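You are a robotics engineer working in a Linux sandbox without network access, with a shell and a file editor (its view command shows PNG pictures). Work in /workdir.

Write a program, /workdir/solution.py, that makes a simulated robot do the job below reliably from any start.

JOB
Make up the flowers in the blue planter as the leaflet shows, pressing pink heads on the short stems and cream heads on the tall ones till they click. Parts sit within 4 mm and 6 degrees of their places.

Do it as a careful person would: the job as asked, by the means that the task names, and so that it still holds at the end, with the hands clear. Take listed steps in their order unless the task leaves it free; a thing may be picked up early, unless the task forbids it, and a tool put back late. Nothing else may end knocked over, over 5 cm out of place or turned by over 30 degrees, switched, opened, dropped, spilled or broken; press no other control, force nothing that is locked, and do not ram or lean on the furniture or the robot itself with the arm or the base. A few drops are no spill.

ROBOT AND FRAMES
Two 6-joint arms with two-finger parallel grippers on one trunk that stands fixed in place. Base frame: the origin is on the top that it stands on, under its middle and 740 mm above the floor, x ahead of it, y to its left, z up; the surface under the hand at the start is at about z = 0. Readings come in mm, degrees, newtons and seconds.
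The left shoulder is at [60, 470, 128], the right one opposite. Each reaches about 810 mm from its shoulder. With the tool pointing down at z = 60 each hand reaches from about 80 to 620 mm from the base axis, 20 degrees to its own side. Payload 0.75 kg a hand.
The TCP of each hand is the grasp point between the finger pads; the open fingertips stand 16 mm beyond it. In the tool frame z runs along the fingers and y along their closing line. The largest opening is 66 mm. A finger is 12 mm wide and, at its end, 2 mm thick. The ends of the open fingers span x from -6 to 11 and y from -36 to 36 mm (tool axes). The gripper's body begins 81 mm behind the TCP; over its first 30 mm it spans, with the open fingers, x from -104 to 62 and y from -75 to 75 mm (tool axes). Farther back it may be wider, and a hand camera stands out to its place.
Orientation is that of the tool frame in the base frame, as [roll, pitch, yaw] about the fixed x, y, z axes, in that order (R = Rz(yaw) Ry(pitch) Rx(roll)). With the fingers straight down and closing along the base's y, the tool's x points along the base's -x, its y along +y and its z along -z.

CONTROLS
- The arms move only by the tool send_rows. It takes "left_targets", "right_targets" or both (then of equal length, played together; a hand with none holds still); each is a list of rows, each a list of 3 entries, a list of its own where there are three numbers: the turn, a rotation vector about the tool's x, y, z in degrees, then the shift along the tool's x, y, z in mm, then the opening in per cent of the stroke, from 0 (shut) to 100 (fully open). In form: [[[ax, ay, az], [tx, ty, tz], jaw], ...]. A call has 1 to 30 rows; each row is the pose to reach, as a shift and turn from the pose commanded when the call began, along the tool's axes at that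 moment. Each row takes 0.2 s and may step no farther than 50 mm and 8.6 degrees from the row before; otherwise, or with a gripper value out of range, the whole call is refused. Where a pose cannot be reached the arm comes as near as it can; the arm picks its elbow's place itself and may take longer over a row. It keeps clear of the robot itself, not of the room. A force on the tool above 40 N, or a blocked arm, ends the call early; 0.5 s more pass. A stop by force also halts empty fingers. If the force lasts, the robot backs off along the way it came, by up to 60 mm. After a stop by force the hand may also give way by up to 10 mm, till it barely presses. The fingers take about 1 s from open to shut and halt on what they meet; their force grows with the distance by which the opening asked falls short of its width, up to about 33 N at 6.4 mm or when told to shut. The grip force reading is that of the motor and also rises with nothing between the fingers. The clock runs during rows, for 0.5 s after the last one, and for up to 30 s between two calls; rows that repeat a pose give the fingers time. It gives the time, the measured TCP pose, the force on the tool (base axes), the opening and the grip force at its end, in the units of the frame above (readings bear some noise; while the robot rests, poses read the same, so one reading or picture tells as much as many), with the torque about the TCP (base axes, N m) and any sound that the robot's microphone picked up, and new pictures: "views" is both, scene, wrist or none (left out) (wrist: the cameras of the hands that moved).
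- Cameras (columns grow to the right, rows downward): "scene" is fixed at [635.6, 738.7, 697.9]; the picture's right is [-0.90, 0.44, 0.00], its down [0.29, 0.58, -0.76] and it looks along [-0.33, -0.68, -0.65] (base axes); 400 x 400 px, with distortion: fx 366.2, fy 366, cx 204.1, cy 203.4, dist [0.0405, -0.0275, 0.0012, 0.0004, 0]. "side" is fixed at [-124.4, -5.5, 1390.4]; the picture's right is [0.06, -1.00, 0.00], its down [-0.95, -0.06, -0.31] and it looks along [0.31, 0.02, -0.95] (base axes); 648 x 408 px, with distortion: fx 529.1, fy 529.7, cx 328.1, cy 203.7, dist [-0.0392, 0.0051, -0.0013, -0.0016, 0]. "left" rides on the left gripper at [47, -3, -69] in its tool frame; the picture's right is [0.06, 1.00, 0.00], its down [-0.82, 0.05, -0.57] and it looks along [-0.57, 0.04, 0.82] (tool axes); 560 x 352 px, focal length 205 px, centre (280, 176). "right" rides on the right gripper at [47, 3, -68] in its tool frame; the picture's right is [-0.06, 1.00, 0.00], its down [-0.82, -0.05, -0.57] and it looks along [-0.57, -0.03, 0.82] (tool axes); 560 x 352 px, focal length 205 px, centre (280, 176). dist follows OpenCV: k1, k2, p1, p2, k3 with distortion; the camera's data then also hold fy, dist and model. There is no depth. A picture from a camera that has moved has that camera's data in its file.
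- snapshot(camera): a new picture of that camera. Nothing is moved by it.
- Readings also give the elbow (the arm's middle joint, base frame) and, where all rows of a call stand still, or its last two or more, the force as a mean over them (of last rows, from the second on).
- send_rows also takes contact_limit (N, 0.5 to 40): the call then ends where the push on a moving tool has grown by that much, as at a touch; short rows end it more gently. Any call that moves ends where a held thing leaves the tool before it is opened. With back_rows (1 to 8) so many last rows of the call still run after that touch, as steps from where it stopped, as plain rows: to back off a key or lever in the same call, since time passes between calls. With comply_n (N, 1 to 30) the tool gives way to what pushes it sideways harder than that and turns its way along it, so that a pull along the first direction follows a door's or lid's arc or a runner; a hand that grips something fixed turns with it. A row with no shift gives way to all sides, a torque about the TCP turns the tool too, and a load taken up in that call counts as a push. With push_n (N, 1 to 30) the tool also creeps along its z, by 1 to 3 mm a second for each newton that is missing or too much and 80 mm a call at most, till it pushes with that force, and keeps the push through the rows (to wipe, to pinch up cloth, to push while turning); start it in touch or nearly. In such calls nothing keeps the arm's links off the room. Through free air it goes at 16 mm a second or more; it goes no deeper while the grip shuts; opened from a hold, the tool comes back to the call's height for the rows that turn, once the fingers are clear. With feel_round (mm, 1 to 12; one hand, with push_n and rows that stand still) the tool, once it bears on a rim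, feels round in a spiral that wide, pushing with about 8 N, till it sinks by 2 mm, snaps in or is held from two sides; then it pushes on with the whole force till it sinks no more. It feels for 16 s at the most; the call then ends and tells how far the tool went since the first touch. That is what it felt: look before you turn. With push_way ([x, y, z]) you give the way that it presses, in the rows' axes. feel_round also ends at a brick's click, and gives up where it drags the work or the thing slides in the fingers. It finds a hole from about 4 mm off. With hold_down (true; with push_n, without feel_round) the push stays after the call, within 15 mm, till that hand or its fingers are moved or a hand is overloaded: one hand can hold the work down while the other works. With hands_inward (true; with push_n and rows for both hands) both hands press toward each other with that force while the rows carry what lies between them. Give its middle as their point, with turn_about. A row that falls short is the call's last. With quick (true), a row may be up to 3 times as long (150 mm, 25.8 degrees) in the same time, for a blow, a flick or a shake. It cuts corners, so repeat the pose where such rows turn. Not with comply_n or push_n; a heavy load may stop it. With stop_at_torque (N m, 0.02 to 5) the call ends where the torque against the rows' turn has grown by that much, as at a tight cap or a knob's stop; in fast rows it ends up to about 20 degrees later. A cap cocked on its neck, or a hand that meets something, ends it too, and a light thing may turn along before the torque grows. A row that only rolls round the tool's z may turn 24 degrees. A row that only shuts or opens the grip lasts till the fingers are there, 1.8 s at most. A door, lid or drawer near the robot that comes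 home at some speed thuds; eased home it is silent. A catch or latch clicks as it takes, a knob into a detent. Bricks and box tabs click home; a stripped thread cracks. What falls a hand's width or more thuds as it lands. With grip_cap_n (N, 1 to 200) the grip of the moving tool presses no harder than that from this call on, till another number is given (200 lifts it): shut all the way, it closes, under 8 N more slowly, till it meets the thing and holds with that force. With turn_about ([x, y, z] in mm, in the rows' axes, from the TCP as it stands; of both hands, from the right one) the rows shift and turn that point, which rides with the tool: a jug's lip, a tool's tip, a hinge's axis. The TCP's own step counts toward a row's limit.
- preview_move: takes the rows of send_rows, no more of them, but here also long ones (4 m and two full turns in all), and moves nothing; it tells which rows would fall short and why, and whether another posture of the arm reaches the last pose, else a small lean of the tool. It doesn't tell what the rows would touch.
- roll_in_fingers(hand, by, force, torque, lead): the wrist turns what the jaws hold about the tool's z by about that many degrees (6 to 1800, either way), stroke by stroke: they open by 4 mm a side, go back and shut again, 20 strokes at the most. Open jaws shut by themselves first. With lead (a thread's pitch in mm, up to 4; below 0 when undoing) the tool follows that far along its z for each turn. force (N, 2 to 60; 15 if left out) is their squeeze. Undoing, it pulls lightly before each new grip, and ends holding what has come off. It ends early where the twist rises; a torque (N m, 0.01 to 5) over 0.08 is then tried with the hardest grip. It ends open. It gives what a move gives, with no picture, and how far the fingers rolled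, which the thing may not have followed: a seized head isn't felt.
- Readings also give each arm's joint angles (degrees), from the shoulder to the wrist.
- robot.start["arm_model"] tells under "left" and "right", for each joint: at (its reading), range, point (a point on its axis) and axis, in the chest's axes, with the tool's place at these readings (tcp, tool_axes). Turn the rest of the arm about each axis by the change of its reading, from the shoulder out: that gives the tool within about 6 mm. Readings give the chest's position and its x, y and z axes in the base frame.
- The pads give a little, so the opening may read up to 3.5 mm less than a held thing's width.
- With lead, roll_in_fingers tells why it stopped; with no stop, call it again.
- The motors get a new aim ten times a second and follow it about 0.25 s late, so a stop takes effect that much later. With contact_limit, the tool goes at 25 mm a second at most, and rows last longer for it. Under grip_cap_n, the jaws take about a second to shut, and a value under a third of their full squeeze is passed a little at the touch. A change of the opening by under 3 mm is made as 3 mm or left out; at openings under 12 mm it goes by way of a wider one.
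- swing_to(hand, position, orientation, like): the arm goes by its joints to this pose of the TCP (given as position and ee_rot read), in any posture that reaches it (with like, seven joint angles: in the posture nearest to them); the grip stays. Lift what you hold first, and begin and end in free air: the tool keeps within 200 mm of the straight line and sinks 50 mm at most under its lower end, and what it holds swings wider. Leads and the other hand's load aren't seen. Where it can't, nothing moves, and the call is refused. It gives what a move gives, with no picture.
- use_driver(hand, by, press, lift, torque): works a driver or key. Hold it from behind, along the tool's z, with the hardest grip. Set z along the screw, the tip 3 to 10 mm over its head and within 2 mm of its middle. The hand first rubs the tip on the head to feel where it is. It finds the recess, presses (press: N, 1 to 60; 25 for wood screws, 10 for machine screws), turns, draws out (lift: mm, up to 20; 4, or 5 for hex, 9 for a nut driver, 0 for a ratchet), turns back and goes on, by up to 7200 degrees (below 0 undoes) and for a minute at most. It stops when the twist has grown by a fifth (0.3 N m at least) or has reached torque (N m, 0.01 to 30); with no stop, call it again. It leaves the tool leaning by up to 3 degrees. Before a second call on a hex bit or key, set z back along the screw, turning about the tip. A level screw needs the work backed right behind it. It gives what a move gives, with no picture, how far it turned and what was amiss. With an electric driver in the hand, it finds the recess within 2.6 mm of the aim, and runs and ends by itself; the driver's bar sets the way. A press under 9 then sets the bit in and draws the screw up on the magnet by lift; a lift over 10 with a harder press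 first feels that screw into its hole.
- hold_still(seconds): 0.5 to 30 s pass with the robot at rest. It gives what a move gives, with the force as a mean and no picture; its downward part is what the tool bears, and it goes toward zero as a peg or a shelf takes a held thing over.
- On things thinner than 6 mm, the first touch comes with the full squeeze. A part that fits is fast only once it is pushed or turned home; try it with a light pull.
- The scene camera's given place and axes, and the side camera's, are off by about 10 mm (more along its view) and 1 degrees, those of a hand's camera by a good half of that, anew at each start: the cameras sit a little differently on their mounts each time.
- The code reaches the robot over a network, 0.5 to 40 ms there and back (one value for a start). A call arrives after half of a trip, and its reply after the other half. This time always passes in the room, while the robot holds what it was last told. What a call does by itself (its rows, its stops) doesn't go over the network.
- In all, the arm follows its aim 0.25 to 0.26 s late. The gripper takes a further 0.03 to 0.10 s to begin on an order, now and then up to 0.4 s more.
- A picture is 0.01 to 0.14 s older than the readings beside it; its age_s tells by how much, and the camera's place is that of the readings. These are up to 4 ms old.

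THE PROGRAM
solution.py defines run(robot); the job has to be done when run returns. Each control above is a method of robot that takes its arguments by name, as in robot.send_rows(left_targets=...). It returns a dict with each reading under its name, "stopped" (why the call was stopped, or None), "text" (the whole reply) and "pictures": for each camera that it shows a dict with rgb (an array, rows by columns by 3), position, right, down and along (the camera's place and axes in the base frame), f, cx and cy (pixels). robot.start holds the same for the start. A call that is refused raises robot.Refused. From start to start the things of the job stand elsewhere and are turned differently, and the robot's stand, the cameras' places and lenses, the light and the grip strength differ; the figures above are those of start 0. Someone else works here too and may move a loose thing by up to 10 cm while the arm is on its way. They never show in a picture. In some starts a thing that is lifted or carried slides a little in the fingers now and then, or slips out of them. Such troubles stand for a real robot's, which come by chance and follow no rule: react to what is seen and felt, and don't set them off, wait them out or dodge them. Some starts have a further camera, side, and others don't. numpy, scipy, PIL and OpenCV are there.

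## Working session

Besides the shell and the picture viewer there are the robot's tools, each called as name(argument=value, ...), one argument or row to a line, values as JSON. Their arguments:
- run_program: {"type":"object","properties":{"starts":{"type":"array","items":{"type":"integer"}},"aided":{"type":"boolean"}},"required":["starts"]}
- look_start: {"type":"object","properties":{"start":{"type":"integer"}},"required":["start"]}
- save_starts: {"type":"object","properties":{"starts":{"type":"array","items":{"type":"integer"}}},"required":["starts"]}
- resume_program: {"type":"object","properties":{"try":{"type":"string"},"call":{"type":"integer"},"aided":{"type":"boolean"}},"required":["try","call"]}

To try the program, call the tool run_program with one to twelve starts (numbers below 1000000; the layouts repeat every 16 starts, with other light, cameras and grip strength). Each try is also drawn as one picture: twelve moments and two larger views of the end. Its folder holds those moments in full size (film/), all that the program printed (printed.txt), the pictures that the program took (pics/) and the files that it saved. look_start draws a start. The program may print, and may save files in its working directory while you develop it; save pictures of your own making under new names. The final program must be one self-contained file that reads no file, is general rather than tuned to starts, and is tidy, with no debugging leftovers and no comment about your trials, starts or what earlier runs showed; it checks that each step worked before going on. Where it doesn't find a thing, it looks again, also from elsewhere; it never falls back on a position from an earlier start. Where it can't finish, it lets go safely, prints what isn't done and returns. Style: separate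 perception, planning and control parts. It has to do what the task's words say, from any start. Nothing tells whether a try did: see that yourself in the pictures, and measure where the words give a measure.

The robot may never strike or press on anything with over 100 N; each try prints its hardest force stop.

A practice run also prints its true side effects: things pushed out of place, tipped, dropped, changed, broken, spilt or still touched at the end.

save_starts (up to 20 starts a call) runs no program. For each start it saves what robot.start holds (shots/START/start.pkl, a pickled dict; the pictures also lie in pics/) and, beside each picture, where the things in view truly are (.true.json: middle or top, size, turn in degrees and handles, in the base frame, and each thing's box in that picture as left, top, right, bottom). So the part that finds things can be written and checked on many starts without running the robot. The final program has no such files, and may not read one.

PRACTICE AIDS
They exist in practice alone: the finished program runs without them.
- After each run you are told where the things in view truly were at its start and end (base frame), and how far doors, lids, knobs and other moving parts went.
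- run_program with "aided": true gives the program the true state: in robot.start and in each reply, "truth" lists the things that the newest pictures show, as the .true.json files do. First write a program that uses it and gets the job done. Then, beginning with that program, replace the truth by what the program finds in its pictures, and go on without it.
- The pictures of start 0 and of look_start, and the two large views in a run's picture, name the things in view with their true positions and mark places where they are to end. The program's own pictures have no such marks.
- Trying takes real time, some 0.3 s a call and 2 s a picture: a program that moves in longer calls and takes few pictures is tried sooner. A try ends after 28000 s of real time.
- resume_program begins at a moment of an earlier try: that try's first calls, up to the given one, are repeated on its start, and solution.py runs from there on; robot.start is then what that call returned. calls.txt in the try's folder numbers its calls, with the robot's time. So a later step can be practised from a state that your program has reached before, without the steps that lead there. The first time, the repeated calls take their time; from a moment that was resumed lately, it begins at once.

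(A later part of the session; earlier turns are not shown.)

```bash
cd /workdir && cat src/g_plan.py
```

```text
from f_room import *
# ======================================================================================
# Planning
# ======================================================================================

PARK = np.array([15, -30, 100, 0, 90, 0]) * DEG
GOOD_COST, WORST_COST = 9.0, 40.0
# Finger openings on the way to a part (usual, and where room is tight), and the range that is read round it.
OPENING = {'block': (66, 66), 'sprig': (32, 22), 'stem': (30, 20), 'head': (64, 52)}
HELD_WIDTH = {'block': (53, 62), 'sprig': (2, 9), 'stem': (2, 9), 'head': (35, 46)}
# The stations of a motion, as (back along the fingers, up) from the pose in which the part is gripped.
PICK_WAY = ((70, 0), (30, 0), (0, 0), (0, 25), (0, 60))
PLACE_WAY = ((0, 70), (0, 35), (0, 0), (20, 0), (50, 0))
HANDOVER_WAY = ((60, 0), (0, 0))


def mirrored(hand, q):
    """A posture of the left arm, as the same posture of either arm."""
    return q * (SIDE[hand] ** np.array([1, 0, 0, 1, 0, 1]))


def squeeze(gap, least, wanted):
    """A cost that is nothing at the wanted gap, 2 at the least one, and rises steeply below that."""
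    share = np.maximum(wanted - gap, 0) / (wanted - least)
    return 2 * share ** 2 + 60 * np.maximum(share - 1, 0)


def posture_cost(q):
    """Postures near a joint's end, with a straight wrist or with a long reach are hard to steer."""
    to_limit = np.minimum(q - JOINT_LOW, JOINT_HIGH - q).min(-1)
    reach = np.sin(q[..., 1] + 0.2) + np.sin(q[..., 1] + q[..., 2])
    return squeeze(to_limit, 2 * DEG, 14 * DEG) + squeeze(np.abs(q[..., 4]), 10 * DEG, 30 * DEG) + (reach / 1.8) ** 4


def travel_cost(a, b):
    return norm((a - b) * [1, 1, 1, 0.6, 0.6, 0.4])


class Grip:
    """A way to hold a part: the tool's pose in the part's frame, and what speaks against holding and fitting so."""

    def __init__(self, kind, tool, hold_cost=0.0):
        tilt = np.arccos(np.clip(-tool[2, 2], -1, 1)) / DEG
        self.tool, self.hold_cost = tool, hold_cost
        self.fit_cost = {'block': (tilt / 25) ** 2, 'head': (tilt / 40) ** 3}.get(family(kind), (tilt / 85) ** 2)


def fouls_part(kind, tool):
    """Whether a hand that grips a part would touch it with its palm, or a sprig's leaves with its fingers."""
    solids = Thing(kind, inverse(tool)).solids()
    fingers = finger_balls(STEM_RADIUS * 2)
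    return ((clearance(solids, PALM[:, :3], 70) - PALM[:, 3]).min() < 12
            or kind == 'sprig' and (clearance(solids[1:], fingers[:, :3], 30) - fingers[:, 3]).min() < 0)


@functools.cache
def grips_for(kind, fine=False):
    """Grips by their height on the part, the fingers' angle to it, and how far beyond the TCP it lies."""
    heights, tilts, depths = {'block': ([44], (0, 30), [12]), 'head': ([BOWL_HEIGHT], (0, 180), [4, 10]),
                              'sprig': ([52, 44, 36, 28, 20, 12] if fine else [52, 20], (25, 165), [4, 10]),
                              'stem': ([LENGTH[kind] - 22, 62], (20, 160), [4, 12])}[family(kind)]
    grips = []
    for height, tilt, depth, roll in itertools.product(heights, range(tilts[0], tilts[1] + 1, 10 if fine else 15),
                                                       depths, (0, np.pi)):
        axes = tool_axes(0, tilt * DEG, roll)
        grips.append(Grip(kind, pose(height * UP - axes @ [PAD_MIDDLE, 0, depth], axes), 1.5 * (depth > depths[0])))
    return [grip for grip in grips if not fouls_part(kind, grip.tool)]


def spins_for(kind, step=15):
    """The turns about its own axis that leave a part as it was."""
    return pose(rotation=axis_turn(2, np.arange(0, 360, 180 if kind == 'block' else step) * DEG))


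def stations(tools, way):
    back, up = np.transpose(way)
    return pose(tools[..., None, :3, 3] - back[:, None] * tools[..., None, :3, 2] + up[:, None] * UP,
                tools[..., None, :3, :3])


class Motion:
    """An arm's postures at the stations of a way, with the grip that they are for."""

    def __init__(self, hand, grip, opening, postures, cost):
        self.hand, self.grip, self.opening, self.postures, self.cost = hand, grip, opening, postures, cost


def cheapest(options):
    return min(options, key=lambda option: option.cost, default=None)


class Space:
    """The room as one arm has to mind it."""

    def __init__(self, model, room, solids):
        self.model, self.room, self.solids = model, room, solids
        self.own_base = [Solid(pose(shoulder(model.hand) * [1, 1, 0] + 70 * UP), [0, 0, 70], 96)]

    def gaps(self, q, opening, load=NO_LOAD):
        """The centres of the arm's balls, and their gaps to what is solid and to the clutter."""
        centres, radii = self.model.balls(q, opening, load)
        hard, soft = np.minimum(centres[..., 2], 90), clearance([self.room.clutter], centres, 90)
        for part, horizon, more in ((np.s_[:FINGER_BALLS], 50, self.own_base), (np.s_[ARM_BALLS:], 60, []),
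                                    (np.s_[FINGER_BALLS:HAND_BALLS], 85, self.own_base),
                                    (np.s_[HAND_BALLS:ARM_BALLS], 90, [])):
            hard[..., part] = np.minimum(hard[..., part], clearance(self.solids + more, centres[..., part, :], horizon))
        upper_arm = centres[..., ARM_BALLS - len(UPPER_ARM):ARM_BALLS:2, :]
        to_own_arm = norm(centres[..., FINGER_BALLS:HAND_BALLS, None, :] - upper_arm[..., None, :, :]).min(-1) - 60
        hard[..., FINGER_BALLS:HAND_BALLS] = np.minimum(hard[..., FINGER_BALLS:HAND_BALLS], to_own_arm)
        return centres, hard - radii, soft - radii

    def costs(self, tools, opening, now=None, keep_off=0.0, haste=0.4):
        """Postures and costs for runs of tool poses (..., station, 4, 4), each with the better bend of the wrist."""
        q = np.stack([self.model.joints(tools, flip) for flip in (False, True)], -3)
        cost = posture_cost(q).max(-1) + 99 * (np.abs(np.diff(q, axis=-2)).max((-1, -2), initial=0) > 40 * DEG)
        if now is not None:
            cost += travel_cost(q[..., 0, :], now) * haste
        q = np.where((np.nan_to_num(cost[..., :1], nan=np.inf) > cost[..., 1:] + 0.3)[..., None], q[..., 1, :, :], q[..., 0, :, :])
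        cost = np.where(np.isnan(q).any((-1, -2)), np.inf, np.fmin(cost[..., 0], cost[..., 1] + 0.3))
        fingertips = carry(tools, [[PAD_MIDDLE, y * opening / 2, 14] for y in (-1, 1)])
        palm_ends = carry(tools, [[0, -60, -90], [0, 60, -90], [-92, 3, -120], [50, 0, -84]])
        cost[(fingertips[..., 2].min((-1, -2)) < -3) | (palm_ends[..., 2].min((-1, -2)) < 8)] = np.inf
        open_runs = np.argwhere(cost < WORST_COST)
        for batch in np.array_split(open_runs, len(open_runs) // 200 + 1):
            at = tuple(batch.T)
            _, hard, soft = self.gaps(q[at], opening)
            hard, soft = hard.min(-2) - keep_off, soft.min(-2) - keep_off
            cost[at] += (squeeze(hard[:, :FINGER_BALLS].min(1), 0.5, 9)
                         + np.minimum(squeeze(soft[:, :FINGER_BALLS].min(1), -6, 6), 4 + 9 * keep_off)
                         + squeeze(np.minimum(hard, soft)[:, FINGER_BALLS:].min(1), 4, 32))
        return q, cost

    def motions(self, frames, grips, way, opening, now=None, haste=0.4):
        """For each grip, the best motion with the part in one of the frames."""
        tools = frames @ np.array([grip.tool for grip in grips])[:, None]
        q, cost = self.costs(stations(tools, way), opening, now, 0.0, haste)
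        return [Motion(self.model.hand, grips[g], opening, q[g, k], cost[g, k]) for g, k in enumerate(cost.argmin(1))]

    def waypoints(self, start, goal, chance):
        """Postures that may help to get from start to goal: raised ones, the parked one, and blends."""
        points = [start, goal]
        for q in (start, goal):
            lifted = stations(self.model.tool(q), [(0, 35), (0, 80), (0, 150), (40, 20), (60, 80)])
            points += [near for near in self.model.joints(lifted, q[4] < 0) if np.abs(near - q).max() < 1.2]
            points += [q + angle * DEG * np.array([0, -1, 0.4, 0, 0.6 * np.cos(q[3]), 0]) for angle in (10, 22, 40)]
            points += [np.r_[q[0], PARK[1:3], q[3:]], np.r_[q[0], PARK[1:5], q[5]]]
        points = np.array(points)
        a, b = points[chance.integers(len(points), size=(2, 90))]
        blends = a + chance.random((90, 1)) * (b - a) + chance.normal(size=(90, 6)) * np.linspace(0, 0.4, 90)[:, None]
        points = np.vstack([points, blends])
        return points[np.all((points > JOINT_LOW) & (points < JOINT_HIGH), 1) | (np.arange(len(points)) < 2)]

    def route(self, start, goal, opening, load=NO_LOAD, upright=None):
        """The corners of a free way; upright is a direction in the tool frame that has to keep pointing up."""
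        ends = self.gaps(np.array([start, goal]), opening, load)

        def free(q, margin):
            centres, hard, soft = self.gaps(q, opening, load)
            gain = margin / 120 * norm(centres[:, None] - ends[0]) - 1.5
            good = np.all([(gap >= np.minimum(margin, (at_ends + gain).min(1))).all(1)
                           for gap, at_ends in ((hard, ends[1]), (soft, ends[2]))], 0)
            return good if upright is None else good & ((self.model.tool(q)[:, :3, :3] @ upright)[:, 2] > 0.93)

        for seed, margin in enumerate((30, 30, 18, 8)):
            points = self.waypoints(start, goal, np.random.default_rng(seed))
            points = points[free(points, margin) | (np.arange(len(points)) < 2)]
            lengths, checked = travel_cost(points[:, None], points) + 0.2, set()
            while len(checked) < 150:
                far, onward = dijkstra(lengths, indices=1, return_predecessors=True)
                if np.isinf(far[0]):
                    break
                way = [0]
                while way[-1] != 1:
                    way.append(onward[way[-1]])
                legs = [leg for leg in zip(way, way[1:]) if leg not in checked]
                if not legs:
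                    return list(points[way[1:]])
                for a, b in legs:
                    checked.add((a, b))
                    count = 3 + int(travel_cost(points[a], points[b]) / (1.7 * DEG))
                    if not free(np.linspace(points[a], points[b], count), margin).all():
                        lengths[a, b] = lengths[b, a] = 0
                        break
        return None


class Goal:
    """Where a part is to be let go: frames that are all as good; fitted tells that it goes into or onto another."""

    def __init__(self, frames, fitted):
        self.frames, self.fitted = frames, fitted


class Transfer:
    """How a part gets from where it is to a goal: a pick, perhaps a handover (give, take), and a placing."""

    def __init__(self, goal, pick, place, handover=None):
        self.goal, self.pick, self.place, self.handover = goal, pick, place, handover
        self.cost = pick.cost + place.cost + (sum(motion.cost for motion in handover) / 2 + 4 if handover else 0)


def hand_gap_cost(kind, first, seconds):
    """How near two hands come that hold a part with these tool poses."""
    balls = np.vstack([finger_balls(OPENING[family(kind)][0]), finger_balls(HELD_WIDTH[family(kind)][0])] + [PALM])
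    fingers, costs = 2 * FINGER_BALLS, []
    for second in seconds:
        gaps = cdist(carry(first, balls[:, :3]), carry(second, balls[:, :3])) - balls[:, 3] - balls[:, 3:]
        costs.append(squeeze(gaps[:fingers, :fingers].min(), 3, 12) + squeeze(gaps[fingers:, fingers:].min(), 15, 55)
                     + squeeze(min(gaps[fingers:, :fingers].min(), gaps[:fingers, fingers:].min()), 8, 30))
    return np.array(costs)


class Planner:
    """Chooses hands, grips and postures."""

    def __init__(self, models, room):
        self.models, self.room = models, room

    def space(self, hand, skip=(), other_arm=None):
        """other_arm gives the other arm's solids; left out, that arm is parked."""
        if other_arm is None:
            other_arm = self.models[OTHER[hand]].solids(mirrored(OTHER[hand], PARK), 40)
        return Space(self.models[hand], self.room, self.room.solids(skip) + other_arm)

    def picks(self, hand, thing, grips, fine=False, now=None, haste=0.4):
        frame = thing.frame if thing.kind == 'block' else upright_frame(thing.at(0), thing.axis)
        motions = self.space(hand, [thing]).motions(frame @ spins_for(thing.kind, 15 if now is None and not fine else 7.5 if now is None else 2), grips, PICK_WAY,
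                                                    OPENING[family(thing.kind)][fine], now, haste)
        for motion in motions:
            motion.cost += motion.grip.hold_cost + fine
        return motions

    def all_picks(self, thing):
        """Both hands' ways to pick a thing up; they are sought more finely where none is good."""
        picks = []
        for fine in (False, True):
            if not any(pick.cost < GOOD_COST / 2 for pick in picks):
                picks += [pick for hand in SIDE for pick in self.picks(hand, thing, grips_for(thing.kind, fine), fine)]
        return [pick for pick in picks if pick.cost < WORST_COST]

    def places(self, hand, thing, goal, grips, now=None):
        motions = self.space(hand, [thing]).motions(goal.frames, grips, PLACE_WAY, OPENING[family(thing.kind)][1], now)
        for motion in motions:
            motion.cost += motion.grip.fit_cost * goal.fitted
        return motions

    def handover(self, thing, goal, picks, places):
        """The best transfer by one of these picks, a handover in the air, and one of these placings."""
        kind, skip, spins, pairs = thing.kind, [thing], spins_for(thing.kind, 30), []
        for pick, place in itertools.product(picks, places):
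            costs = hand_gap_cost(kind, pick.grip.tool, spins @ place.grip.tool) + place.grip.hold_cost
            pairs += [(pick.cost + place.cost + costs[k], costs[k], pick, place, spins[k]) for k in costs.argsort()[:2]]
        chance = np.random.default_rng(0)
        frames = pose(chance.uniform([200, -260, 150], [430, 260, 340], (700, 3)), Rotation.random(700, chance).as_matrix())
        frames = frames @ pose(-LENGTH[kind] / 2 * UP)
        load = Thing(kind, np.eye(4)).balls()
        load_cost = squeeze(clearance(self.room.solids(skip), carry(frames, load[:, :3]), 70).min(1), 40, 70)
        opening, best = OPENING[family(kind)][0], None
        for total, gap_cost, pick, place, spin in sorted(pairs, key=lambda pair: pair[0])[:6]:
            if total > (best.cost - 4 if best else WORST_COST):
                break
            (q_give, give_cost), (q_take, take_cost) = (
                self.space(motion.hand, skip, []).costs(stations(frames @ tool, HANDOVER_WAY), opening, None, 15)
                for motion, tool in ((pick, pick.grip.tool), (place, spin @ place.grip.tool)))
            cost = give_cost + take_cost + load_cost + frames[:, 2, 3] / 300
            for k in cost.argsort()[:20]:
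                giver = self.models[pick.hand].solids(q_give[k, -1], opening)
                centres, radii = self.models[place.hand].balls(q_take[k, -1], opening)
                if cost[k] < WORST_COST and min((clearance(giver, centres, 99) - radii)[HAND_BALLS:].min(),
                                                (clearance(giver[2:], centres, 99) - radii).min()) > 40:
                    both = (Motion(pick.hand, pick.grip, opening, q_give[k], cost[k]),
                            Motion(place.hand, place.grip, opening, q_take[k], 2 * gap_cost))
                    best = cheapest([Transfer(goal, pick, place, both)] + [best] * (best is not None))
                    break
        return best

    def transfer(self, thing, goal, picks):
        """The best way to bring a thing to a goal by one of the picks; None if there is none."""
        picks = sorted(picks, key=lambda pick: pick.cost)
        options = []
        for hand in SIDE:
            own = [pick for pick in picks if pick.hand == hand]
            if own:
                places = self.places(hand, thing, goal, [pick.grip for pick in own])
                options += [Transfer(goal, pick, place) for pick, place in zip(own, places)]
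        if thing.kind != 'block' and not any(option.cost < picks[0].cost + 6 for option in options):
            for hand in sorted({OTHER[pick.hand] for pick in picks}):
                places = self.places(hand, thing, goal, grips_for(thing.kind))
                options.append(self.handover(thing, goal, [pick for pick in picks if pick.hand != hand][:24],
                                             sorted(places, key=lambda place: place.cost + place.grip.hold_cost)[:8]))
        return cheapest(option for option in options if option and option.cost < WORST_COST)

    def spare_places(self, thing, near):
        """Goals on bare table, clear of everything else, the roomiest near a point first."""
        spots = lattice([140, -420, 0], [520, 420, 0], 30.0).reshape(-1, 3)
        if family(thing.kind) == 'head':
            lies = [pose()]
        elif thing.kind == 'block':
            lies = pose(rotation=axis_turn(2, np.arange(0, 180, 30) * DEG))
        else:
            lift = 24 if thing.kind == 'sprig' else 6
            lies = [upright_frame(lift * UP - way * LENGTH[thing.kind] / 2, way) for way in heading(np.arange(8) * 45 * DEG)]
        frames = (pose(spots)[:, None] @ np.array(lies)).reshape(-1, 4, 4)
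        balls = Thing(thing.kind, np.eye(4)).balls()
        solids = self.room.solids([thing]) + [self.room.clutter]
        gaps = (clearance(solids, carry(frames, balls[:, :3]), 90) - balls[:, 3]).min(1)
        cost = squeeze(gaps, 12, 60) + norm(frames[:, :2, 3] - near[:2]) / 250
        while cost.min() < 5:
            frame = frames[cost.argmin()]
            yield Goal(frame @ spins_for(thing.kind), False)
            cost += 1.5 * np.exp(-(norm(frames[:, :3, 3] - frame[:3, 3]) / 100) ** 2) + 9 * (frames == frame).all((1, 2))

    def relay(self, thing, goal, picks):
        """A transfer to a spare place from which the thing can go on to the goal, if one is given."""
        best, was = None, thing.frame
        for spare in itertools.islice(self.spare_places(thing, np.array([300.0, 0])), 5):
            first = self.transfer(thing, spare, picks)
            thing.frame = spare.frames[0]
            second = first and goal and self.transfer(thing, goal, self.all_picks(thing))
            thing.frame = was
            if first and (second or not goal):
                first.cost += (second.cost if second else 0) + 5
                best = cheapest([first] + [best] * (best is not None))
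                if best.cost < cheapest(picks).cost + 12:
                    break
        return best

    def best_transfer(self, thing, goal, picks):
        """Straight to the goal where that goes well, else by way of a spare place."""
        best = self.transfer(thing, goal, picks) if goal and picks else None
        if picks and (best is None or best.cost > cheapest(picks).cost + 12):
            best = cheapest(option for option in (best, self.relay(thing, goal, picks)) if option)
        return best

    def viewpoint(self, hand, points, screens, other_arm, now, ranges, slopes, earlier=()):
        """A posture from which the camera sees the points, from another side than the earlier eyes did."""
        target = points.mean(0)
        far, slope, side, roll, off = (grid.ravel() for grid in np.meshgrid(
            ranges, np.array(slopes) * DEG, np.arange(0, 360, 15) * DEG, np.arange(0, 360, 60) * DEG, [13 * DEG, 28 * DEG]))
        looks = tool_axes(side, np.pi / 2 - slope, roll)
        eyes, axes = target - far[:, None] * looks[..., 2], looks @ axis_turn(1, off)
        model = self.models[hand]
        tools = pose(eyes - axes @ model.mount[:3, 3], axes)
        cost = 2.5 * far / ranges[0] + np.abs(slope - slopes[0] * DEG) / (20 * DEG)
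        for eye in earlier:
            cost += 2 / (0.05 + norm(np.cross(unit((eye - target) * [1, 1, 0.5]), unit((eyes - target) * [1, 1, 0.5]))) ** 2)
        spots, which = np.unique(eyes.round(1), axis=0, return_inverse=True)
        x, y, z = np.moveaxis((points - eyes[:, None]) @ axes, -1, 0)
        down, aside = np.arctan2(-x, z) / DEG, np.abs(y) / np.hypot(x, z)
        past_fingers = (down > 0) & (down < 60) & (aside < np.where(down < 23, 0.9, 0.25))
        cost += 12 * (1 - (in_sight(spots[:, None], points, screens, 2.5)[which] & past_fingers).mean(1))
        q, more = self.space(hand, (), other_arm).costs(tools[:, None], FULL_OPENING, now, 22)
        cost += np.where(more < GOOD_COST, more, np.inf)
        return [Motion(hand, None, FULL_OPENING, q[k], cost[k]) for k in cost.argsort()[:40:4] if np.isfinite(cost[k])]
```

```bash
cd /workdir && cat src/i_rig.py src/k_job.py
```

```text
from h_arm import *
# ======================================================================================
# Control: both arms in the room, and looking about with their cameras
# ======================================================================================

# Postures (of the left arm) from which the cameras see all of the table, high above anything on it.
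SURVEY = np.array([
    [-33, -39, 112, 15, 78, 120], [-68, -16, 92, 25, 77, 121], [-69, 3, 71, 41, 101, 97], [-32, 14, 58, -24, 87, 78],
    [4, 7, 60, 2, 97, 81], [14, -25, 97, 3, 101, 124], [35, -40, 113, -35, 89, 15], [15, -26, 109, -45, 100, -69],
    [46, -24, 108, -47, 92, -111], [98, -23, 108, -43, 101, -85], [65, -16, 102, -40, 76, -107],
    [36, -2, 86, -37, 79, -91], [-22, 25, 51, -50, 99, -78], [-23, 9, 74, -44, 82, -123],
    [-57, -24, 105, -39, 70, -106], [-96, -29, 100, 22, 94, -93], [-112, -34, 111, 40, 92, -70]]) * DEG
RAISE = np.array([0, -14, 4, 0, 0, 0]) * DEG


class Rig:
    """Both arms, and what is known of the room."""

    def __init__(self, robot):
        self.link = Link(robot)
        self.arms = {hand: Arm(self.link, hand) for hand in SIDE}
        self.room = self.planner = None
        self.chance = np.random.default_rng(0)

    @property
    def holder(self):
        return next((arm for arm in self.arms.values() if arm.held), None)

    def other(self, arm):
        return self.arms[OTHER[arm.hand]]

    def check_hold(self, arm):
        """Raises a setback if the arm has lost what it held."""
        if arm.held:
            least, most = HELD_WIDTH[family(arm.held.kind)]
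            if not least < arm.opening < most:
                lost, arm.held = Thing(arm.held.kind, arm.tool @ arm.held.frame), None
                raise Setback(f'the {lost.kind} is not in the fingers', lost.middle)

    def expect(self, arm, done, text):
        self.check_hold(arm)
        if not done:
            raise Setback(f'the {arm.hand} arm was held up {text}')

    def route(self, arm, goal):
        upright = arm.held.axis if arm.held and arm.held.kind == 'block' else None
        space = self.planner.space(arm.hand, (), self.other(arm).solids())
        return space.route(arm.q, goal, arm.opening, arm.load, upright)

    def move(self, arm, goal, corners=None):
        """Takes an arm to a posture by a free way."""
        if np.abs(arm.q - goal).max() > 1.5 * DEG:
            corners = corners or self.route(arm, goal)
            if corners is None:
                raise Setback(f'the {arm.hand} arm has no free way')
            log('move', arm.hand, (np.array(corners) / DEG).round().astype(int).tolist())  # dev
            self.expect(arm, arm.travel(corners, 0.6 if arm.held else 0.85), 'on its way')
            log('   off', (arm.q - goal) / DEG)  # dev

    def slide(self, arm, tool, step=12.0):
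        """Takes the tool to a pose on a straight line."""
        self.expect(arm, arm.go_straight(tool, step), 'on a straight move')

    def park(self, arm):
        self.move(arm, mirrored(arm.hand, PARK))

    def screens(self, skip=(), arms=()):
        """What may hide something from a camera."""
        return (self.room.TRUNK + [solid for thing in self.room.things if thing not in skip for solid in thing.solids()]
                + [solid for arm in arms for solid in arm.model.solids(arm.q, arm.opening)])

    def turn_to(self, arm, points, ranges, slopes, earlier=(), skip=()):
        """Brings a free hand to where its camera sees the points; false if there is no such place."""
        other = self.other(arm)
        for motion in self.planner.viewpoint(arm.hand, points, self.screens(skip, [other]) + self.room.sheets,
                                             other.solids(), arm.q, ranges, slopes, earlier)[:4]:
            corners = self.route(arm, motion.postures[0])
            if corners:
                if arm.opening < FULL_OPENING - 4:
                    arm.grip(FULL_OPENING)
                self.move(arm, motion.postures[0], corners)
                log('viewpoint', arm.hand, round(motion.cost, 1), (carry(arm.tool, arm.model.mount[:3, 3]) - points.mean(0)).round())  # dev
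                return True
        return False

    def sweep(self, jitter):
        """Pictures from all the survey postures, each moved at random by about so many degrees."""
        views = []
        for arm in self.arms.values():
            if not arm.held:
                arm.grip(FULL_OPENING)
                for posture in SURVEY:
                    change = self.chance.normal(size=6) * jitter * DEG * [1, 0, 0, 1, 1, 2]
                    self.expect(arm, arm.travel([mirrored(arm.hand, posture + change)]), 'while looking about')
                    views.append(arm.look())
                self.expect(arm, arm.travel([mirrored(arm.hand, PARK)]), 'while looking about')
        return views

    def first_survey(self):
        """Calibrates the arms by the pictures of a sweep, and finds the room and the parts in them."""
        for arm in self.arms.values():
            self.expect(arm, arm.travel([arm.q + RAISE]), 'while rising')
        for arm in self.arms.values():
            self.expect(arm, arm.travel([mirrored(arm.hand, PARK)]), 'while rising')
        views = self.sweep(0)
        if not Calibration(list(self.link.models.values()), views).fit():
            views += self.sweep(3)
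            if not Calibration(list(self.link.models.values()), views).fit():
                raise Setback('the cameras could not be calibrated')
        for hand, model in self.link.models.items():
            model.table_colour = measure_table_colour([view for view in views if view.hand == hand])
        self.room = Room(views)
        self.room.take_in(views, WORK_LOW, WORK_HIGH)
        self.level_on_table(views)
        self.room.mark_out()
        self.planner = Planner(self.link.models, self.room)

    def level_on_table(self, views):
        """Makes the table the level zero, going by the block, whose height is known."""
        for block in self.room.of_kind('block'):
            height = fit_thing(block, views, 3).frame[2, 3]
            log('table at', height)  # dev
            if block.axis[2] > 0.999 and abs(height) < 8:
                for model in self.link.models.values():
                    model.footing = shifted(model.footing, -height * UP)
                for thing in self.room.things:
                    thing.frame = shifted(thing.frame, -height * UP)
                    thing.settled()

    def survey(self):
        """Looks over all of the table again."""
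        for arm in self.arms.values():
            self.park(arm)
        self.room.in_hand = [arm.held.kind for arm in self.arms.values() if arm.held]
        self.room.take_in(self.sweep(3), WORK_LOW, WORK_HIGH)
        self.room.mark_out()

    def look_around(self, point, radius=150.0):
        """Looks from several sides at what lies round a point."""
        centre, views = np.r_[point[:2], 30], []
        points = centre + np.vstack([0 * UP, radius / 2 * heading(np.arange(4) * np.pi / 2)])
        for arm in self.arms.values():
            self.park(arm)
        for arm in sorted(self.arms.values(), key=lambda arm: norm(shoulder(arm.hand) - centre)):
            for slope in (60, 40, 75, 50):
                if not arm.held and len(views) < 6 and self.turn_to(
                        arm, points, (270, 330, 400, 480), (slope, slope - 12, slope + 12), [view.eye for view in views]):
                    views.append(arm.look())
            self.park(arm)
        if len(views) < 3:
            return self.survey()
        self.room.in_hand = [arm.held.kind for arm in self.arms.values() if arm.held]
        reach = np.array([radius, radius, 1e3])
        self.room.take_in(views, np.maximum(centre - reach, WORK_LOW), np.minimum(centre + reach, WORK_HIGH))
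        log('found', [(t.kind, t.middle.round(), t.axis.round(2)) for t in self.room.things if norm(t.middle - centre) < radius * 1.4 and not t.fitted])  # dev
from j_skills import *
# ======================================================================================
# The job, in the leaflet's order
# ======================================================================================

STEPS = (('block', [None]), ('sprig', [0, 2, 4, 6]), ('short stem', [1, 3, 5]), ('pink head', [1, 3, 5]),
         ('tall stem', [7, 8, 9, 10]), ('cream head', [7, 8, 9, 10]))
MOST_SETBACKS = 7


class Job:
    def __init__(self, robot):
        self.rig = Rig(robot)
        self.skills = Skills(self.rig)
        self.done = {}

    def place_of(self, kind, hole):
        """Where a part belongs; None if what it goes into or onto is not there."""
        if kind == 'block':
            planters = self.rig.room.of_kind('planter')
            return Place(kind, planters[0], 42 * UP, 42 - PLANTER_FLOOR) if planters else None
        if 'head' in kind:
            stem = self.done.get(('short stem' if kind == 'pink head' else 'tall stem', hole))
            return stem and Place(kind, stem, LENGTH[stem.kind] * UP, PEG_LENGTH)
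        block = self.done.get(('block', None))
        return block and Place(kind, block, HOLES[hole] + BLOCK_SIZE[2] * UP, BLOCK_SIZE[2])

    def loose(self, kind):
        return [thing for thing in self.rig.room.of_kind(kind) if not thing.fitted]

    def in_the_way(self, place):
        """Loose parts that lie on the planter, or on the block that is to go into it."""
        room = self.rig.room
        boxes = [Solid(box.frame @ pose(LENGTH[box.kind] * UP), [*size[:2] / 2, 14]) for box, size in
                 [(place.base, PLANTER_SIZE - 6)] + [(block, BLOCK_SIZE - 6) for block in self.loose('block')]]
        boxes += [Solid(place.base.frame @ pose(25 * UP), BLOCK_SIZE / 2)]
        return [thing for thing in room.things if thing.kind not in ('planter', 'block')
                and (clearance(boxes, thing.balls()[:, :3], 30) - thing.balls()[:, 3]).min() < 0]

    def choose(self, things, goal):
        """The thing that gets to the goal best, and how."""
        planner, options = self.rig.planner, []
        picks = {thing: planner.all_picks(thing) for thing in things}
        for plan in (planner.transfer, planner.best_transfer):
            if goal or plan != planner.transfer:
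                options += [(thing, plan(thing, goal, picks[thing])) for thing in things if picks[thing]]
            options = [option for option in options if option[1]]
            if any(transfer.cost < GOOD_COST + 3 for _, transfer in options):
                break
        return min(options, key=lambda option: option[1].cost, default=(None, None))

    def advance(self, place):
        """Takes the next step toward filling a place; gives the part once it is fitted."""
        rig, skills = self.rig, self.skills
        arm = rig.holder
        if arm is None:
            blocking = self.in_the_way(place) if place.kind == 'block' else []
            things = blocking or self.loose(place.kind)
            if not things:
                rig.survey()
                raise Setback(f'no loose {place.kind} was in sight')
            thing, transfer = self.choose(things, None if blocking else place.goal())
            if thing is None:
                raise Setback(f'no way to take a {things[0].kind} was found', things[rig.chance.integers(len(things))].middle)
            log('PICK', thing.kind, thing.middle.round(), transfer.pick.hand, round(transfer.pick.cost, 1), round(transfer.cost, 1), 'handover' * bool(transfer.handover), 'relay' * (not transfer.goal.fitted))  # dev
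            return skills.pick(thing, transfer.pick)
        held = arm.held
        holding = Motion(arm.hand, Grip(held.kind, inverse(held.frame)), arm.opening, None, 0.0)
        transfer = rig.planner.best_transfer(held, place.goal() if held.kind == place.kind else None, [holding])
        if transfer is None:
            raise Setback(f'no way to go on with the {held.kind} was found')
        log('HOLD', held.kind, arm.hand, round(transfer.cost, 1), 'handover' * bool(transfer.handover), 'relay' * (not transfer.goal.fitted))  # dev
        if transfer.handover:
            return skills.hand_over(*transfer.handover)
        if not transfer.goal.fitted:
            skills.put_down(transfer.place)
            return None
        skills.fit(place, transfer.place)
        return place.part

    def recover(self, setback):
        """Gets the hands clear after a setback, and looks again at where it happened."""
        rig = self.rig
        for arm in rig.arms.values():
            if not arm.held and arm.opening < 15:
                arm.grip(25)
        if setback.where is not None:
            rig.look_around(setback.where)

    def fill(self, kind, hole):
        """Fits one part, trying again after setbacks."""
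        setbacks, trouble = 0, None
        for _ in range(4 * MOST_SETBACKS):
            try:
                if trouble:
                    setback, trouble = trouble, None
                    self.recover(setback)
                place = self.place_of(kind, hole)
                part = place and self.advance(place)
                if part or not place:
                    return part
            except Setback as setback:
                print(f'{kind}: {setback}')
                log('SETBACK', setback)  # dev
                setbacks, trouble = setbacks + 1, setback
                if setbacks >= MOST_SETBACKS:
                    break
        return None

    def run(self):
        if self.rig.room is None:
            self.rig.first_survey()
        for kind, holes in STEPS:
            for hole in holes:
                if (kind, hole) not in self.done:
                    log('STEP', kind, hole, job=self)  # dev
                    self.done[kind, hole] = self.fill(kind, hole)
        for arm in self.rig.arms.values():
            self.rig.park(arm)


def run(robot):
    Job(robot).run()
```

```bash
cd /workdir && cat src/j_skills.py; cat dev/devlog.py; cat solution.py; cat dev/sm.sh dev/sh.py
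```

```text
from i_rig import *
# ======================================================================================
# Control: handling the parts
# ======================================================================================

ROD_DEPTH = 25.0


def backed(tool, by):
    return shifted(tool, -by * tool[:3, 2])


def aligned(arm, foot, base_frame):
    """The tool pose that stands the held part upright with its foot at a point; a block also lines up with its base."""
    part = arm.tool @ arm.held.frame
    change = turn_between(part[:3, 2], UP)
    if arm.held.kind == 'block':
        change = axis_turn(2, wrap(bearing(base_frame[:3, 0]) - bearing(change @ part[:3, 0]), np.pi)) @ change
    return pose(foot, change @ part[:3, :3]) @ inverse(arm.held.frame)


class Place:
    """Where a part belongs: on a base, at a seat given in the base's frame, sunk in by a depth."""

    def __init__(self, kind, base, seat, depth):
        self.kind, self.base, self.seat, self.depth = kind, base, np.array(seat, float), depth

    @property
    def frame(self):
        return self.base.frame @ pose(self.seat - self.depth * UP)

    def goal(self):
        """A rod is let go part way in, and slides home by itself."""
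        early = self.depth - ROD_DEPTH if self.base.kind == 'block' else 0
        return Goal(shifted(self.frame, early * UP) @ spins_for(self.kind), True)


class Skills:
    """Picks parts up, hands them over, puts them down and fits them; a step that fails raises a setback."""

    def __init__(self, rig):
        self.rig = rig

    @property
    def room(self):
        return self.rig.room

    def confirm(self, thing, views, reach):
        """Refines where a loose thing is; raises a setback if it isn't there."""
        fit = fit_thing(thing, views, reach, 1.0, self.rig.screens([thing]))
        log('confirm', thing.kind, round(fit.agreement, 2), round(fit.count), fit.moved[:3], fit.moved[3:] / DEG)  # dev
        show('confirm', *[(view, fit.frame, fit) for view in views])  # dev
        if fit.agreement < LEAST_AGREEMENT:
            raise Setback(f'the {thing.kind} is not where it was', thing.middle)
        thing.frame = fit.frame
        thing.settled()

    def close_on(self, arm, thing, grasp):
        """Moves in the last bit and shuts the fingers, which centre the part between them."""
        arrived = arm.creep(np.zeros(3), grasp[:3, 3], grasp[:3, 2])
        if not arrived and (grasp[:3, 3] - arm.tool[:3, 3]) @ grasp[:3, 2] > 4:
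            raise Setback(f'the fingers did not get round the {thing.kind}', thing.middle)
        part = inverse(arm.tool) @ thing.frame
        arm.grip(0)
        grip = carry(inverse(part), [PAD_MIDDLE, 0, 4]) * UP
        square = turn_between(part[:3, 1], EY * np.sign(part[1, 1])) if thing.kind == 'block' else turn_between(part[:3, 2], part[:3, 2] * [1, 0, 1])
        arm.held = Thing(thing.kind, pose(carry(part, grip) * [1, 0, 1], square @ part[:3, :3]) @ pose(-grip))
        log('closed', arm.opening, arm.link.reply[arm.hand + '_finger_force'], arm.held.at(0), arm.held.axis)  # dev

    def pick(self, thing, motion):
        rig, arm = self.rig, self.rig.arms[motion.hand]
        rig.park(rig.other(arm))
        rig.move(arm, motion.postures[0])
        views = [arm.look()]
        self.confirm(thing, views, 7)
        arm.grip(motion.opening)
        for back in (30, 9):
            fine = motion.opening < OPENING[family(thing.kind)][0]
            motion = rig.planner.picks(arm.hand, thing, [motion.grip], fine, motion.postures[0], 8)[0]
            grasp = arm.model.tool(motion.postures[2])
            if motion.cost > WORST_COST or pose_gap(grasp, arm.tool)[1] > 35 * DEG:
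                raise Setback(f'the {thing.kind} lies otherwise than it seemed')
            rig.slide(arm, backed(grasp, back), 8)
            views.append(arm.look())
            self.confirm(thing, views[-1:] if back < 20 else views, 3)
        self.close_on(arm, thing, grasp)
        self.room.things.remove(thing)
        rig.check_hold(arm)
        rig.slide(arm, shifted(arm.tool, PICK_WAY[-1][1] * UP), 8)

    def let_go(self, arm):
        """Opens the fingers and draws them back; gives the part as it was let go."""
        part, arm.held = Thing(arm.held.kind, arm.tool @ arm.held.frame), None
        arm.grip(OPENING[family(part.kind)][1])
        self.room.things.append(part)
        return part

    def draw_back(self, arm):
        self.rig.slide(arm, backed(arm.tool, PLACE_WAY[-1][0]), 8)

    def hand_over(self, give, take):
        rig = self.rig
        giver, taker = rig.arms[give.hand], rig.arms[take.hand]
        rig.park(taker)
        rig.move(giver, give.postures[-1])
        taker.grip(take.opening)
        rig.move(taker, take.postures[0])
        views = [giver.look()]
        for back in (30, 9):
            views.append(taker.look())
            fit = find_held(giver.held, giver.hand, views, [])
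            seen = Fit(SHAPES[giver.held.kind], giver.tool @ fit.frame, views[1:], [2, 2, 2, 1, 1, 1],
                       carry(take.grip.tool, [PAD_MIDDLE, 0, 4]), screens=rig.screens((), [giver])).run(4)
            log('handover', round(fit.agreement, 2), round(seen.agreement, 2), fit.moved[:3], fit.moved[3:] / DEG, seen.moved[:3])  # dev
            show('handover', (views[0], giver.tool @ fit.frame, fit), (views[-1], seen.frame, seen))  # dev
            part, giver.held.frame = Thing(giver.held.kind, seen.frame), fit.frame
            grasp = min(part.frame @ spins_for(part.kind, 2) @ take.grip.tool, key=lambda t: pose_gap(t, taker.tool)[1])
            if seen.agreement < 0.25 or pose_gap(grasp, taker.tool)[1] > 14 * DEG:
                raise Setback(f'the {part.kind} sits otherwise in the fingers than it seemed')
            rig.slide(taker, backed(grasp, back), 8)
        self.close_on(taker, part, grasp)
        rig.check_hold(taker)
        giver.held = None
        giver.grip(give.opening)
        rig.slide(giver, backed(giver.tool, HANDOVER_WAY[0][0]), 8)
        rig.check_hold(taker)
        rig.park(giver)

    def put_down(self, motion):
        """Sets the held part down on the table."""
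        rig, arm = self.rig, self.rig.arms[motion.hand]
        rig.park(rig.other(arm))
        rig.move(arm, motion.postures[0])
        down = arm.model.tool(motion.postures[2])
        rig.slide(arm, shifted(down, 12 * UP), 8)
        arm.creep(np.zeros(3), down[:3, 3] - 2 * UP, -UP, 2.0, 4.0)
        part = self.let_go(arm).settled()
        self.draw_back(arm)
        return part

    def fit(self, place, motion):
        """Brings the held part to its place and fits it there."""
        rig, arm = self.rig, self.rig.arms[motion.hand]
        watcher = rig.other(arm)
        rig.park(watcher)
        rig.move(arm, motion.postures[0])
        enter = {'block': self.seat_block, 'head': self.press_head}.get(family(place.kind), self.insert_rod)
        for attempt in range(4):
            gauge = self.line_up(arm, watcher, place)
            if enter(arm, watcher, place, gauge, attempt):
                break
            log('missed')  # dev
            rig.slide(arm, shifted(arm.tool, (gauge.goal[2] + 25 - carry(arm.tool, gauge.foot)[2]) * UP), 6)
        else:
            raise Setback(f'the {place.kind} did not go into its place')
        part = self.let_go(arm)
        self.draw_back(arm)
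        self.check_fitted(part, place, watcher, gauge)

    def line_up(self, arm, watcher, place):
        """Brings the part's foot just above its seat, watched from two sides by the other hand's camera."""
        rig, kind = self.rig, family(place.kind)
        seat = carry(place.base.frame, place.seat)
        ranges, slopes, spots = {
            'block': ((250, 300, 380, 480), (22, 32, 42), np.array([[x, 0, 5] for x in (-130, -60, 60, 130)])),
            'head': ((135, 165, 210, 280, 380), (10, 2, 20, 32), np.outer([-6, 0, 6, 14], UP)),
        }.get(kind, ((165, 200, 260, 340, 450), (33, 24, 45), np.outer([1, 12, 30, 55], UP)))
        points, skip = seat + spots @ place.base.frame[:3, :3].T, [place.base]
        end_on = [carry(place.base.frame, 300 * EX)] if kind == 'block' else []
        if not rig.turn_to(watcher, np.vstack([points, carry(arm.tool, arm.held.at(5))]), ranges, slopes, end_on, skip):
            raise Setback(f'the place of the {place.kind} cannot be watched')
        view = watcher.look()
        held = find_held(arm.held, arm.hand, [arm.look(), view], rig.screens((), [arm]))
        log('held', round(held.agreement, 2), held.moved[:3], held.moved[3:] / DEG)  # dev
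        show('held', *[(v, arm.tool @ held.frame, held) for v in held.views])  # dev
        rig.check_hold(arm)
        arm.held.frame = held.frame
        gauge = Gauge(arm.held, arm.hand, place.base, place.seat)

        def measure(picture):
            if not gauge.add(picture, rig.screens(skip, [arm])) or norm(gauge.goal - seat) > 10:
                raise Setback(f'the {place.base.kind} is not where it was', seat)

        measure(view)
        upright = aligned(arm, gauge.goal + 14 * UP, gauge.base_frame)
        if pose_gap(upright, arm.tool)[1] > 12 * DEG:
            raise Setback(f'the {place.kind} has swivelled in the fingers')
        rig.slide(arm, shifted(upright, 10 * UP), 8)
        rig.slide(arm, upright, 5)
        if kind == 'head':
            measure(watcher.look())
        if rig.turn_to(watcher, points, ranges, slopes, [view.eye], skip):
            measure(watcher.look())
        rig.slide(arm, aligned(arm, gauge.goal + 10 * UP, gauge.base_frame), 4)
        return gauge

    @staticmethod
    def depth(arm, gauge):
        return gauge.goal[2] - carry(arm.tool, gauge.foot)[2]

    def seat_block(self, arm, watcher, place, gauge, attempt):
        if not arm.creep(gauge.foot, gauge.goal - 9 * UP, -UP, 2.5, 8.0) and self.depth(arm, gauge) < 6:
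            log('feeling at', self.depth(arm, gauge))  # dev
            arm.push_down(5, feel_round=4 + attempt)
        if self.depth(arm, gauge) > 6:
            foot = carry(arm.tool, gauge.foot)
            arm.creep(gauge.foot, foot - (place.depth + 3 - self.depth(arm, gauge)) * UP, -UP, 4.0, 8.0)
        log('block depth', self.depth(arm, gauge))  # dev
        self.rig.check_hold(arm)
        return self.depth(arm, gauge) > place.depth - 4

    def insert_rod(self, arm, watcher, place, gauge, attempt):
        if not arm.creep(gauge.foot, gauge.goal - 5 * UP, -UP, 2.5, 4.0):
            log('feeling at', self.depth(arm, gauge))  # dev
            arm.push_down(5, feel_round=4)
        self.rig.check_hold(arm)
        if self.depth(arm, gauge) < 4:
            return False
        foot = carry(arm.tool, gauge.foot)
        arm.creep(gauge.foot, foot - (ROD_DEPTH - self.depth(arm, gauge)) * UP, -UP, 5.0, 9.0)
        log('rod depth', self.depth(arm, gauge))  # dev
        self.rig.check_hold(arm)
        return self.depth(arm, gauge) > ROD_DEPTH - 5

    def press_head(self, arm, watcher, place, gauge, attempt):
        arm.creep(gauge.foot, gauge.goal + 4.5 * UP, -UP, 2.0)
        if not gauge.add(watcher.look(), self.rig.screens([place.base], [arm])) or gauge.surprise > 1.5:
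            return False
        free, clicks = arm.force[2], self.rig.link.clicks
        arm.creep(gauge.foot, gauge.goal - 2.5 * UP, -UP, 1.2, 4.0)
        for _ in range(14):
            push, depth = arm.force[2] - free, self.depth(arm, gauge)
            log('      press', round(push, 1), round(depth, 1))  # dev
            if self.rig.link.clicks > clicks or push > 9 and depth < 2 or arm.force[2] > 36 or arm.aim is None:
                break
            arm.lean(-4 * UP)
        self.rig.check_hold(arm)
        entered = self.rig.link.clicks > clicks or self.depth(arm, gauge) > 4
        arm.take_up_aim()
        return entered

    def check_fitted(self, part, place, watcher, gauge):
        """Looks whether the part sits in its place."""
        part.frame = place.frame if part.kind != 'block' else laid_level(place.frame, pose(place.frame[:3, 3], part.frame[:3, :3]))
        view = watcher.look()
        screens = self.rig.screens([part], [self.rig.other(watcher)])
        fit = Fit(SHAPES[part.kind], shifted(part.frame, gauge.goal - carry(place.base.frame, place.seat)), [view],
                  [2, 2, 5, 1, 1, 1], screens=screens).run(5)
        log('fitted', part.kind, round(fit.agreement, 2), round(fit.count), fit.moved[:3], fit.moved[3:] / DEG)  # dev
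        show('fitted', (view, fit.frame, fit))  # dev
        part.fitted = True
        place.part = part
"""development logging: out.txt, overlay pictures, checkpoints"""
import pickle,time,os,sys
import numpy as np
S=dict(f=None,calls=0,clock=0,n=0,stop=None,show=True,robot=None)
class Stop(BaseException): pass
def fmt(a):
    if isinstance(a,np.ndarray): return np.array2string(a,precision=1 if np.abs(a).max(initial=0)>1.01 else 2,suppress_small=True,max_line_width=200,separator=' ')
    if isinstance(a,(float,np.floating)): return f'{a:.2f}'.rstrip('0').rstrip('.')
    if isinstance(a,(list,tuple)): return '['+' '.join(map(fmt,a))+']'
    return str(a)
def log(*a,job=None):
    if S['f'] is None: return
    print(S['calls'],*map(fmt,a),*([f"t={S['clock']:.0f} cpu={time.process_time():.0f}"] if job else []),file=S['f'],flush=True)
    if job:
        r=job.rig.link.robot; job.rig.link.robot=None; rep=job.rig.link.reply; job.rig.link.reply={k:v for k,v in rep.items() if k!='pictures'}
        pickle.dump(job,open(f"job{S['calls']}.pkl",'wb')); job.rig.link.robot=r; job.rig.link.reply=rep
        if S['stop'] and S['stop'](a): raise Stop()
def show(tag,*items):
    if S['f'] is None or not S['show']: return
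    import cv2
    from d_fit import outline,find_edges,carry
    from mont import mont
    ims=[]
    for v,frame,fit in items:
        o=list(outline(v,frame,fit.shape,fit.above,fit.screens))
        c=np.vstack([px for _,_,px,_ in o]) if o else np.array([[0,0],[559,351]])
        m=(c.min(0)+c.max(0))/2; r=max(np.ptp(c,axis=0).max()/2+12,35)
        lo=np.clip(m-r,0,[550,342]).astype(int); hi=np.clip(m+r,lo+8,[560,352]).astype(int); zoom=330/max(hi-lo)
        im=cv2.resize(np.clip(v.rgb[lo[1]:hi[1],lo[0]:hi[0]]*(170/v.model.table_colour),0,255).astype(np.uint8),None,fx=zoom,fy=zoom,interpolation=cv2.INTER_CUBIC)
        for piece,P,px,n in o:
            mm,w=find_edges(v,piece.colour,px,n,1.5)
            for p,ww in zip(px,w): cv2.circle(im,tuple(((p-lo+.5)*zoom).astype(int)),1,(255,255,0) if ww>.5 else (255,0,0),-1)
        im=cv2.copyMakeBorder(im,0,max(0,330-im.shape[0]),0,max(0,330-im.shape[1]),0)[:330,:330].copy()
        cv2.putText(im,f"{S['calls']} {tag} {v.hand[0]} {fit.agreement:.2f}",(3,14),0,.5,(0,255,255)); ims.append(im)
    S['n']+=1
    cv2.imwrite(f"s_{S['calls']:04d}_{S['n']:03d}_{tag}.jpg",np.hstack(ims)[...,::-1])
SKIP=('stops so far','stopped in','left_','right_','chest','text','truth','pictures','clock','arm_model')
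class Rec:
    def __init__(s,robot,calls=0):
        s.r=robot; s.start=robot.start; s.Refused=robot.Refused; S['f']=open('out.txt','w'); S['calls']=calls; s.g=open('log.pkl','wb'); s.keep('start',{},robot.start)
    def keep(s,name,k,r):
        import cv2
        d=dict(r); d['pictures']={h:dict(p,rgb=cv2.imencode('.png',p['rgb'])[1]) for h,p in (r.get('pictures') or {}).items() if h in('left','right')}
        pickle.dump((S['calls'],name,k,d),s.g); s.g.flush()
    def __getattr__(s,name):
        def f(**k):
            r=getattr(s.r,name)(**k); S['calls']+=1; S['clock']=r.get('clock',S['clock']); s.keep(name,k,r)
            ex={k:v for k,v in r.items() if not k.startswith(SKIP) and 'allow' not in k and v}
            if ex: log('   !',name,ex)
            return r
        return f
def final(job):
    from a_geom import inverse,carry,pose,axis_turn,DEG,norm
    from b_parts import HOLES
    r=job.rig.link.robot.snapshot(camera='scene'); T=r.get('truth')
    if not T: return
    T=T['things'] if isinstance(T,dict) else T
    pl=[a for a in T if 'planter' in a['name']]
    if not pl: return
    F=inverse(pose(pl[0]['centre'],axis_turn(2,pl[0]['yaw']*DEG))); H=np.vstack([HOLES,-HOLES]); bad=[]
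    for a in T:
        n=a['name']; p=carry(F,np.array(a['centre'],float))
        if 'planter' in n: continue
        z={'block':11,'sprig':47,'short':53,'tall':76.5,'pink':130,'cream':177}[next(k for k in('block','sprig','short','tall','pink','cream',' ') if k in n)] if any(k in n for k in('block','sprig','short','tall','pink','cream')) else None
        if z is None: continue
        e=norm(p[:2]) if 'block' in n else norm(H[:,:2]-p[:2]).min()
        bad.append(f"{n.split()[0] if 'flower' in n else n.split()[-1]}:{e:.0f},{p[2]-z:.0f},{a['tilt']:.0f}"+'!!'*bool(e>3.5 or abs(p[2]-z)>2 or a['tilt']>5))
    log('TRUTH',' '.join(bad))
def main(robot,resume=None,stop=None,patch=None):
    import k_job,traceback
    S['stop']=stop
    if resume:
        job=pickle.load(open(f'/workdir/runs/{resume[0]}/job{resume[1]}.pkl','rb')); job.rig.link.robot=Rec(robot,resume[1]); job.rig.link.reply={**job.rig.link.reply,**robot.start}
    else: job=k_job.Job(Rec(robot))
    if patch: patch(job)
    try: job.run(); log('END',job=job); final(job)
    except Stop: pass
    except Exception: log('CRASH',traceback.format_exc()); raise
import os,sys; os.environ['OMP_NUM_THREADS']='1'; sys.path[:0]=['/workdir/src','/workdir/dev']
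import devlog
def run(robot): devlog.main(robot)
#!/bin/bash
# summary of runs: sm.sh 028
for d in /workdir/runs/$1_start*; do echo "== $(basename $d) $(tail -1 $d/calls.txt 2>/dev/null)"; grep -E "SETBACK|CRASH|Error|missed|feeling|TRUTH|END|handover$|handover |relay|! .*(stopped|reach)" $d/out.txt | grep -v "^[0-9]* handover [0-9]\|PICK" | cut -c1-${2:-170}; done
import sys,glob,cv2,numpy as np
from mont import mont
run=sys.argv[1]; lo,hi=int(sys.argv[2]),int(sys.argv[3]); tags=sys.argv[4].split(',') if len(sys.argv)>4 and sys.argv[4]!='all' else None
ims=[]
for f in sorted(glob.glob(f'/workdir/runs/{run}/s_*.jpg')):
    p=f.split('/')[-1][:-4].split('_')
    if lo<=int(p[1])<=hi and (not tags or p[3] in tags):
        im=cv2.imread(f); ims+=[im[:,k:k+330] for k in range(0,im.shape[1],330)]
sc=float(sys.argv[5]) if len(sys.argv)>5 else .75
mont(ims,'/workdir/v/a.png',min(len(ims),int(1500/(330*sc))),sc,bgr=True); print(len(ims))
```

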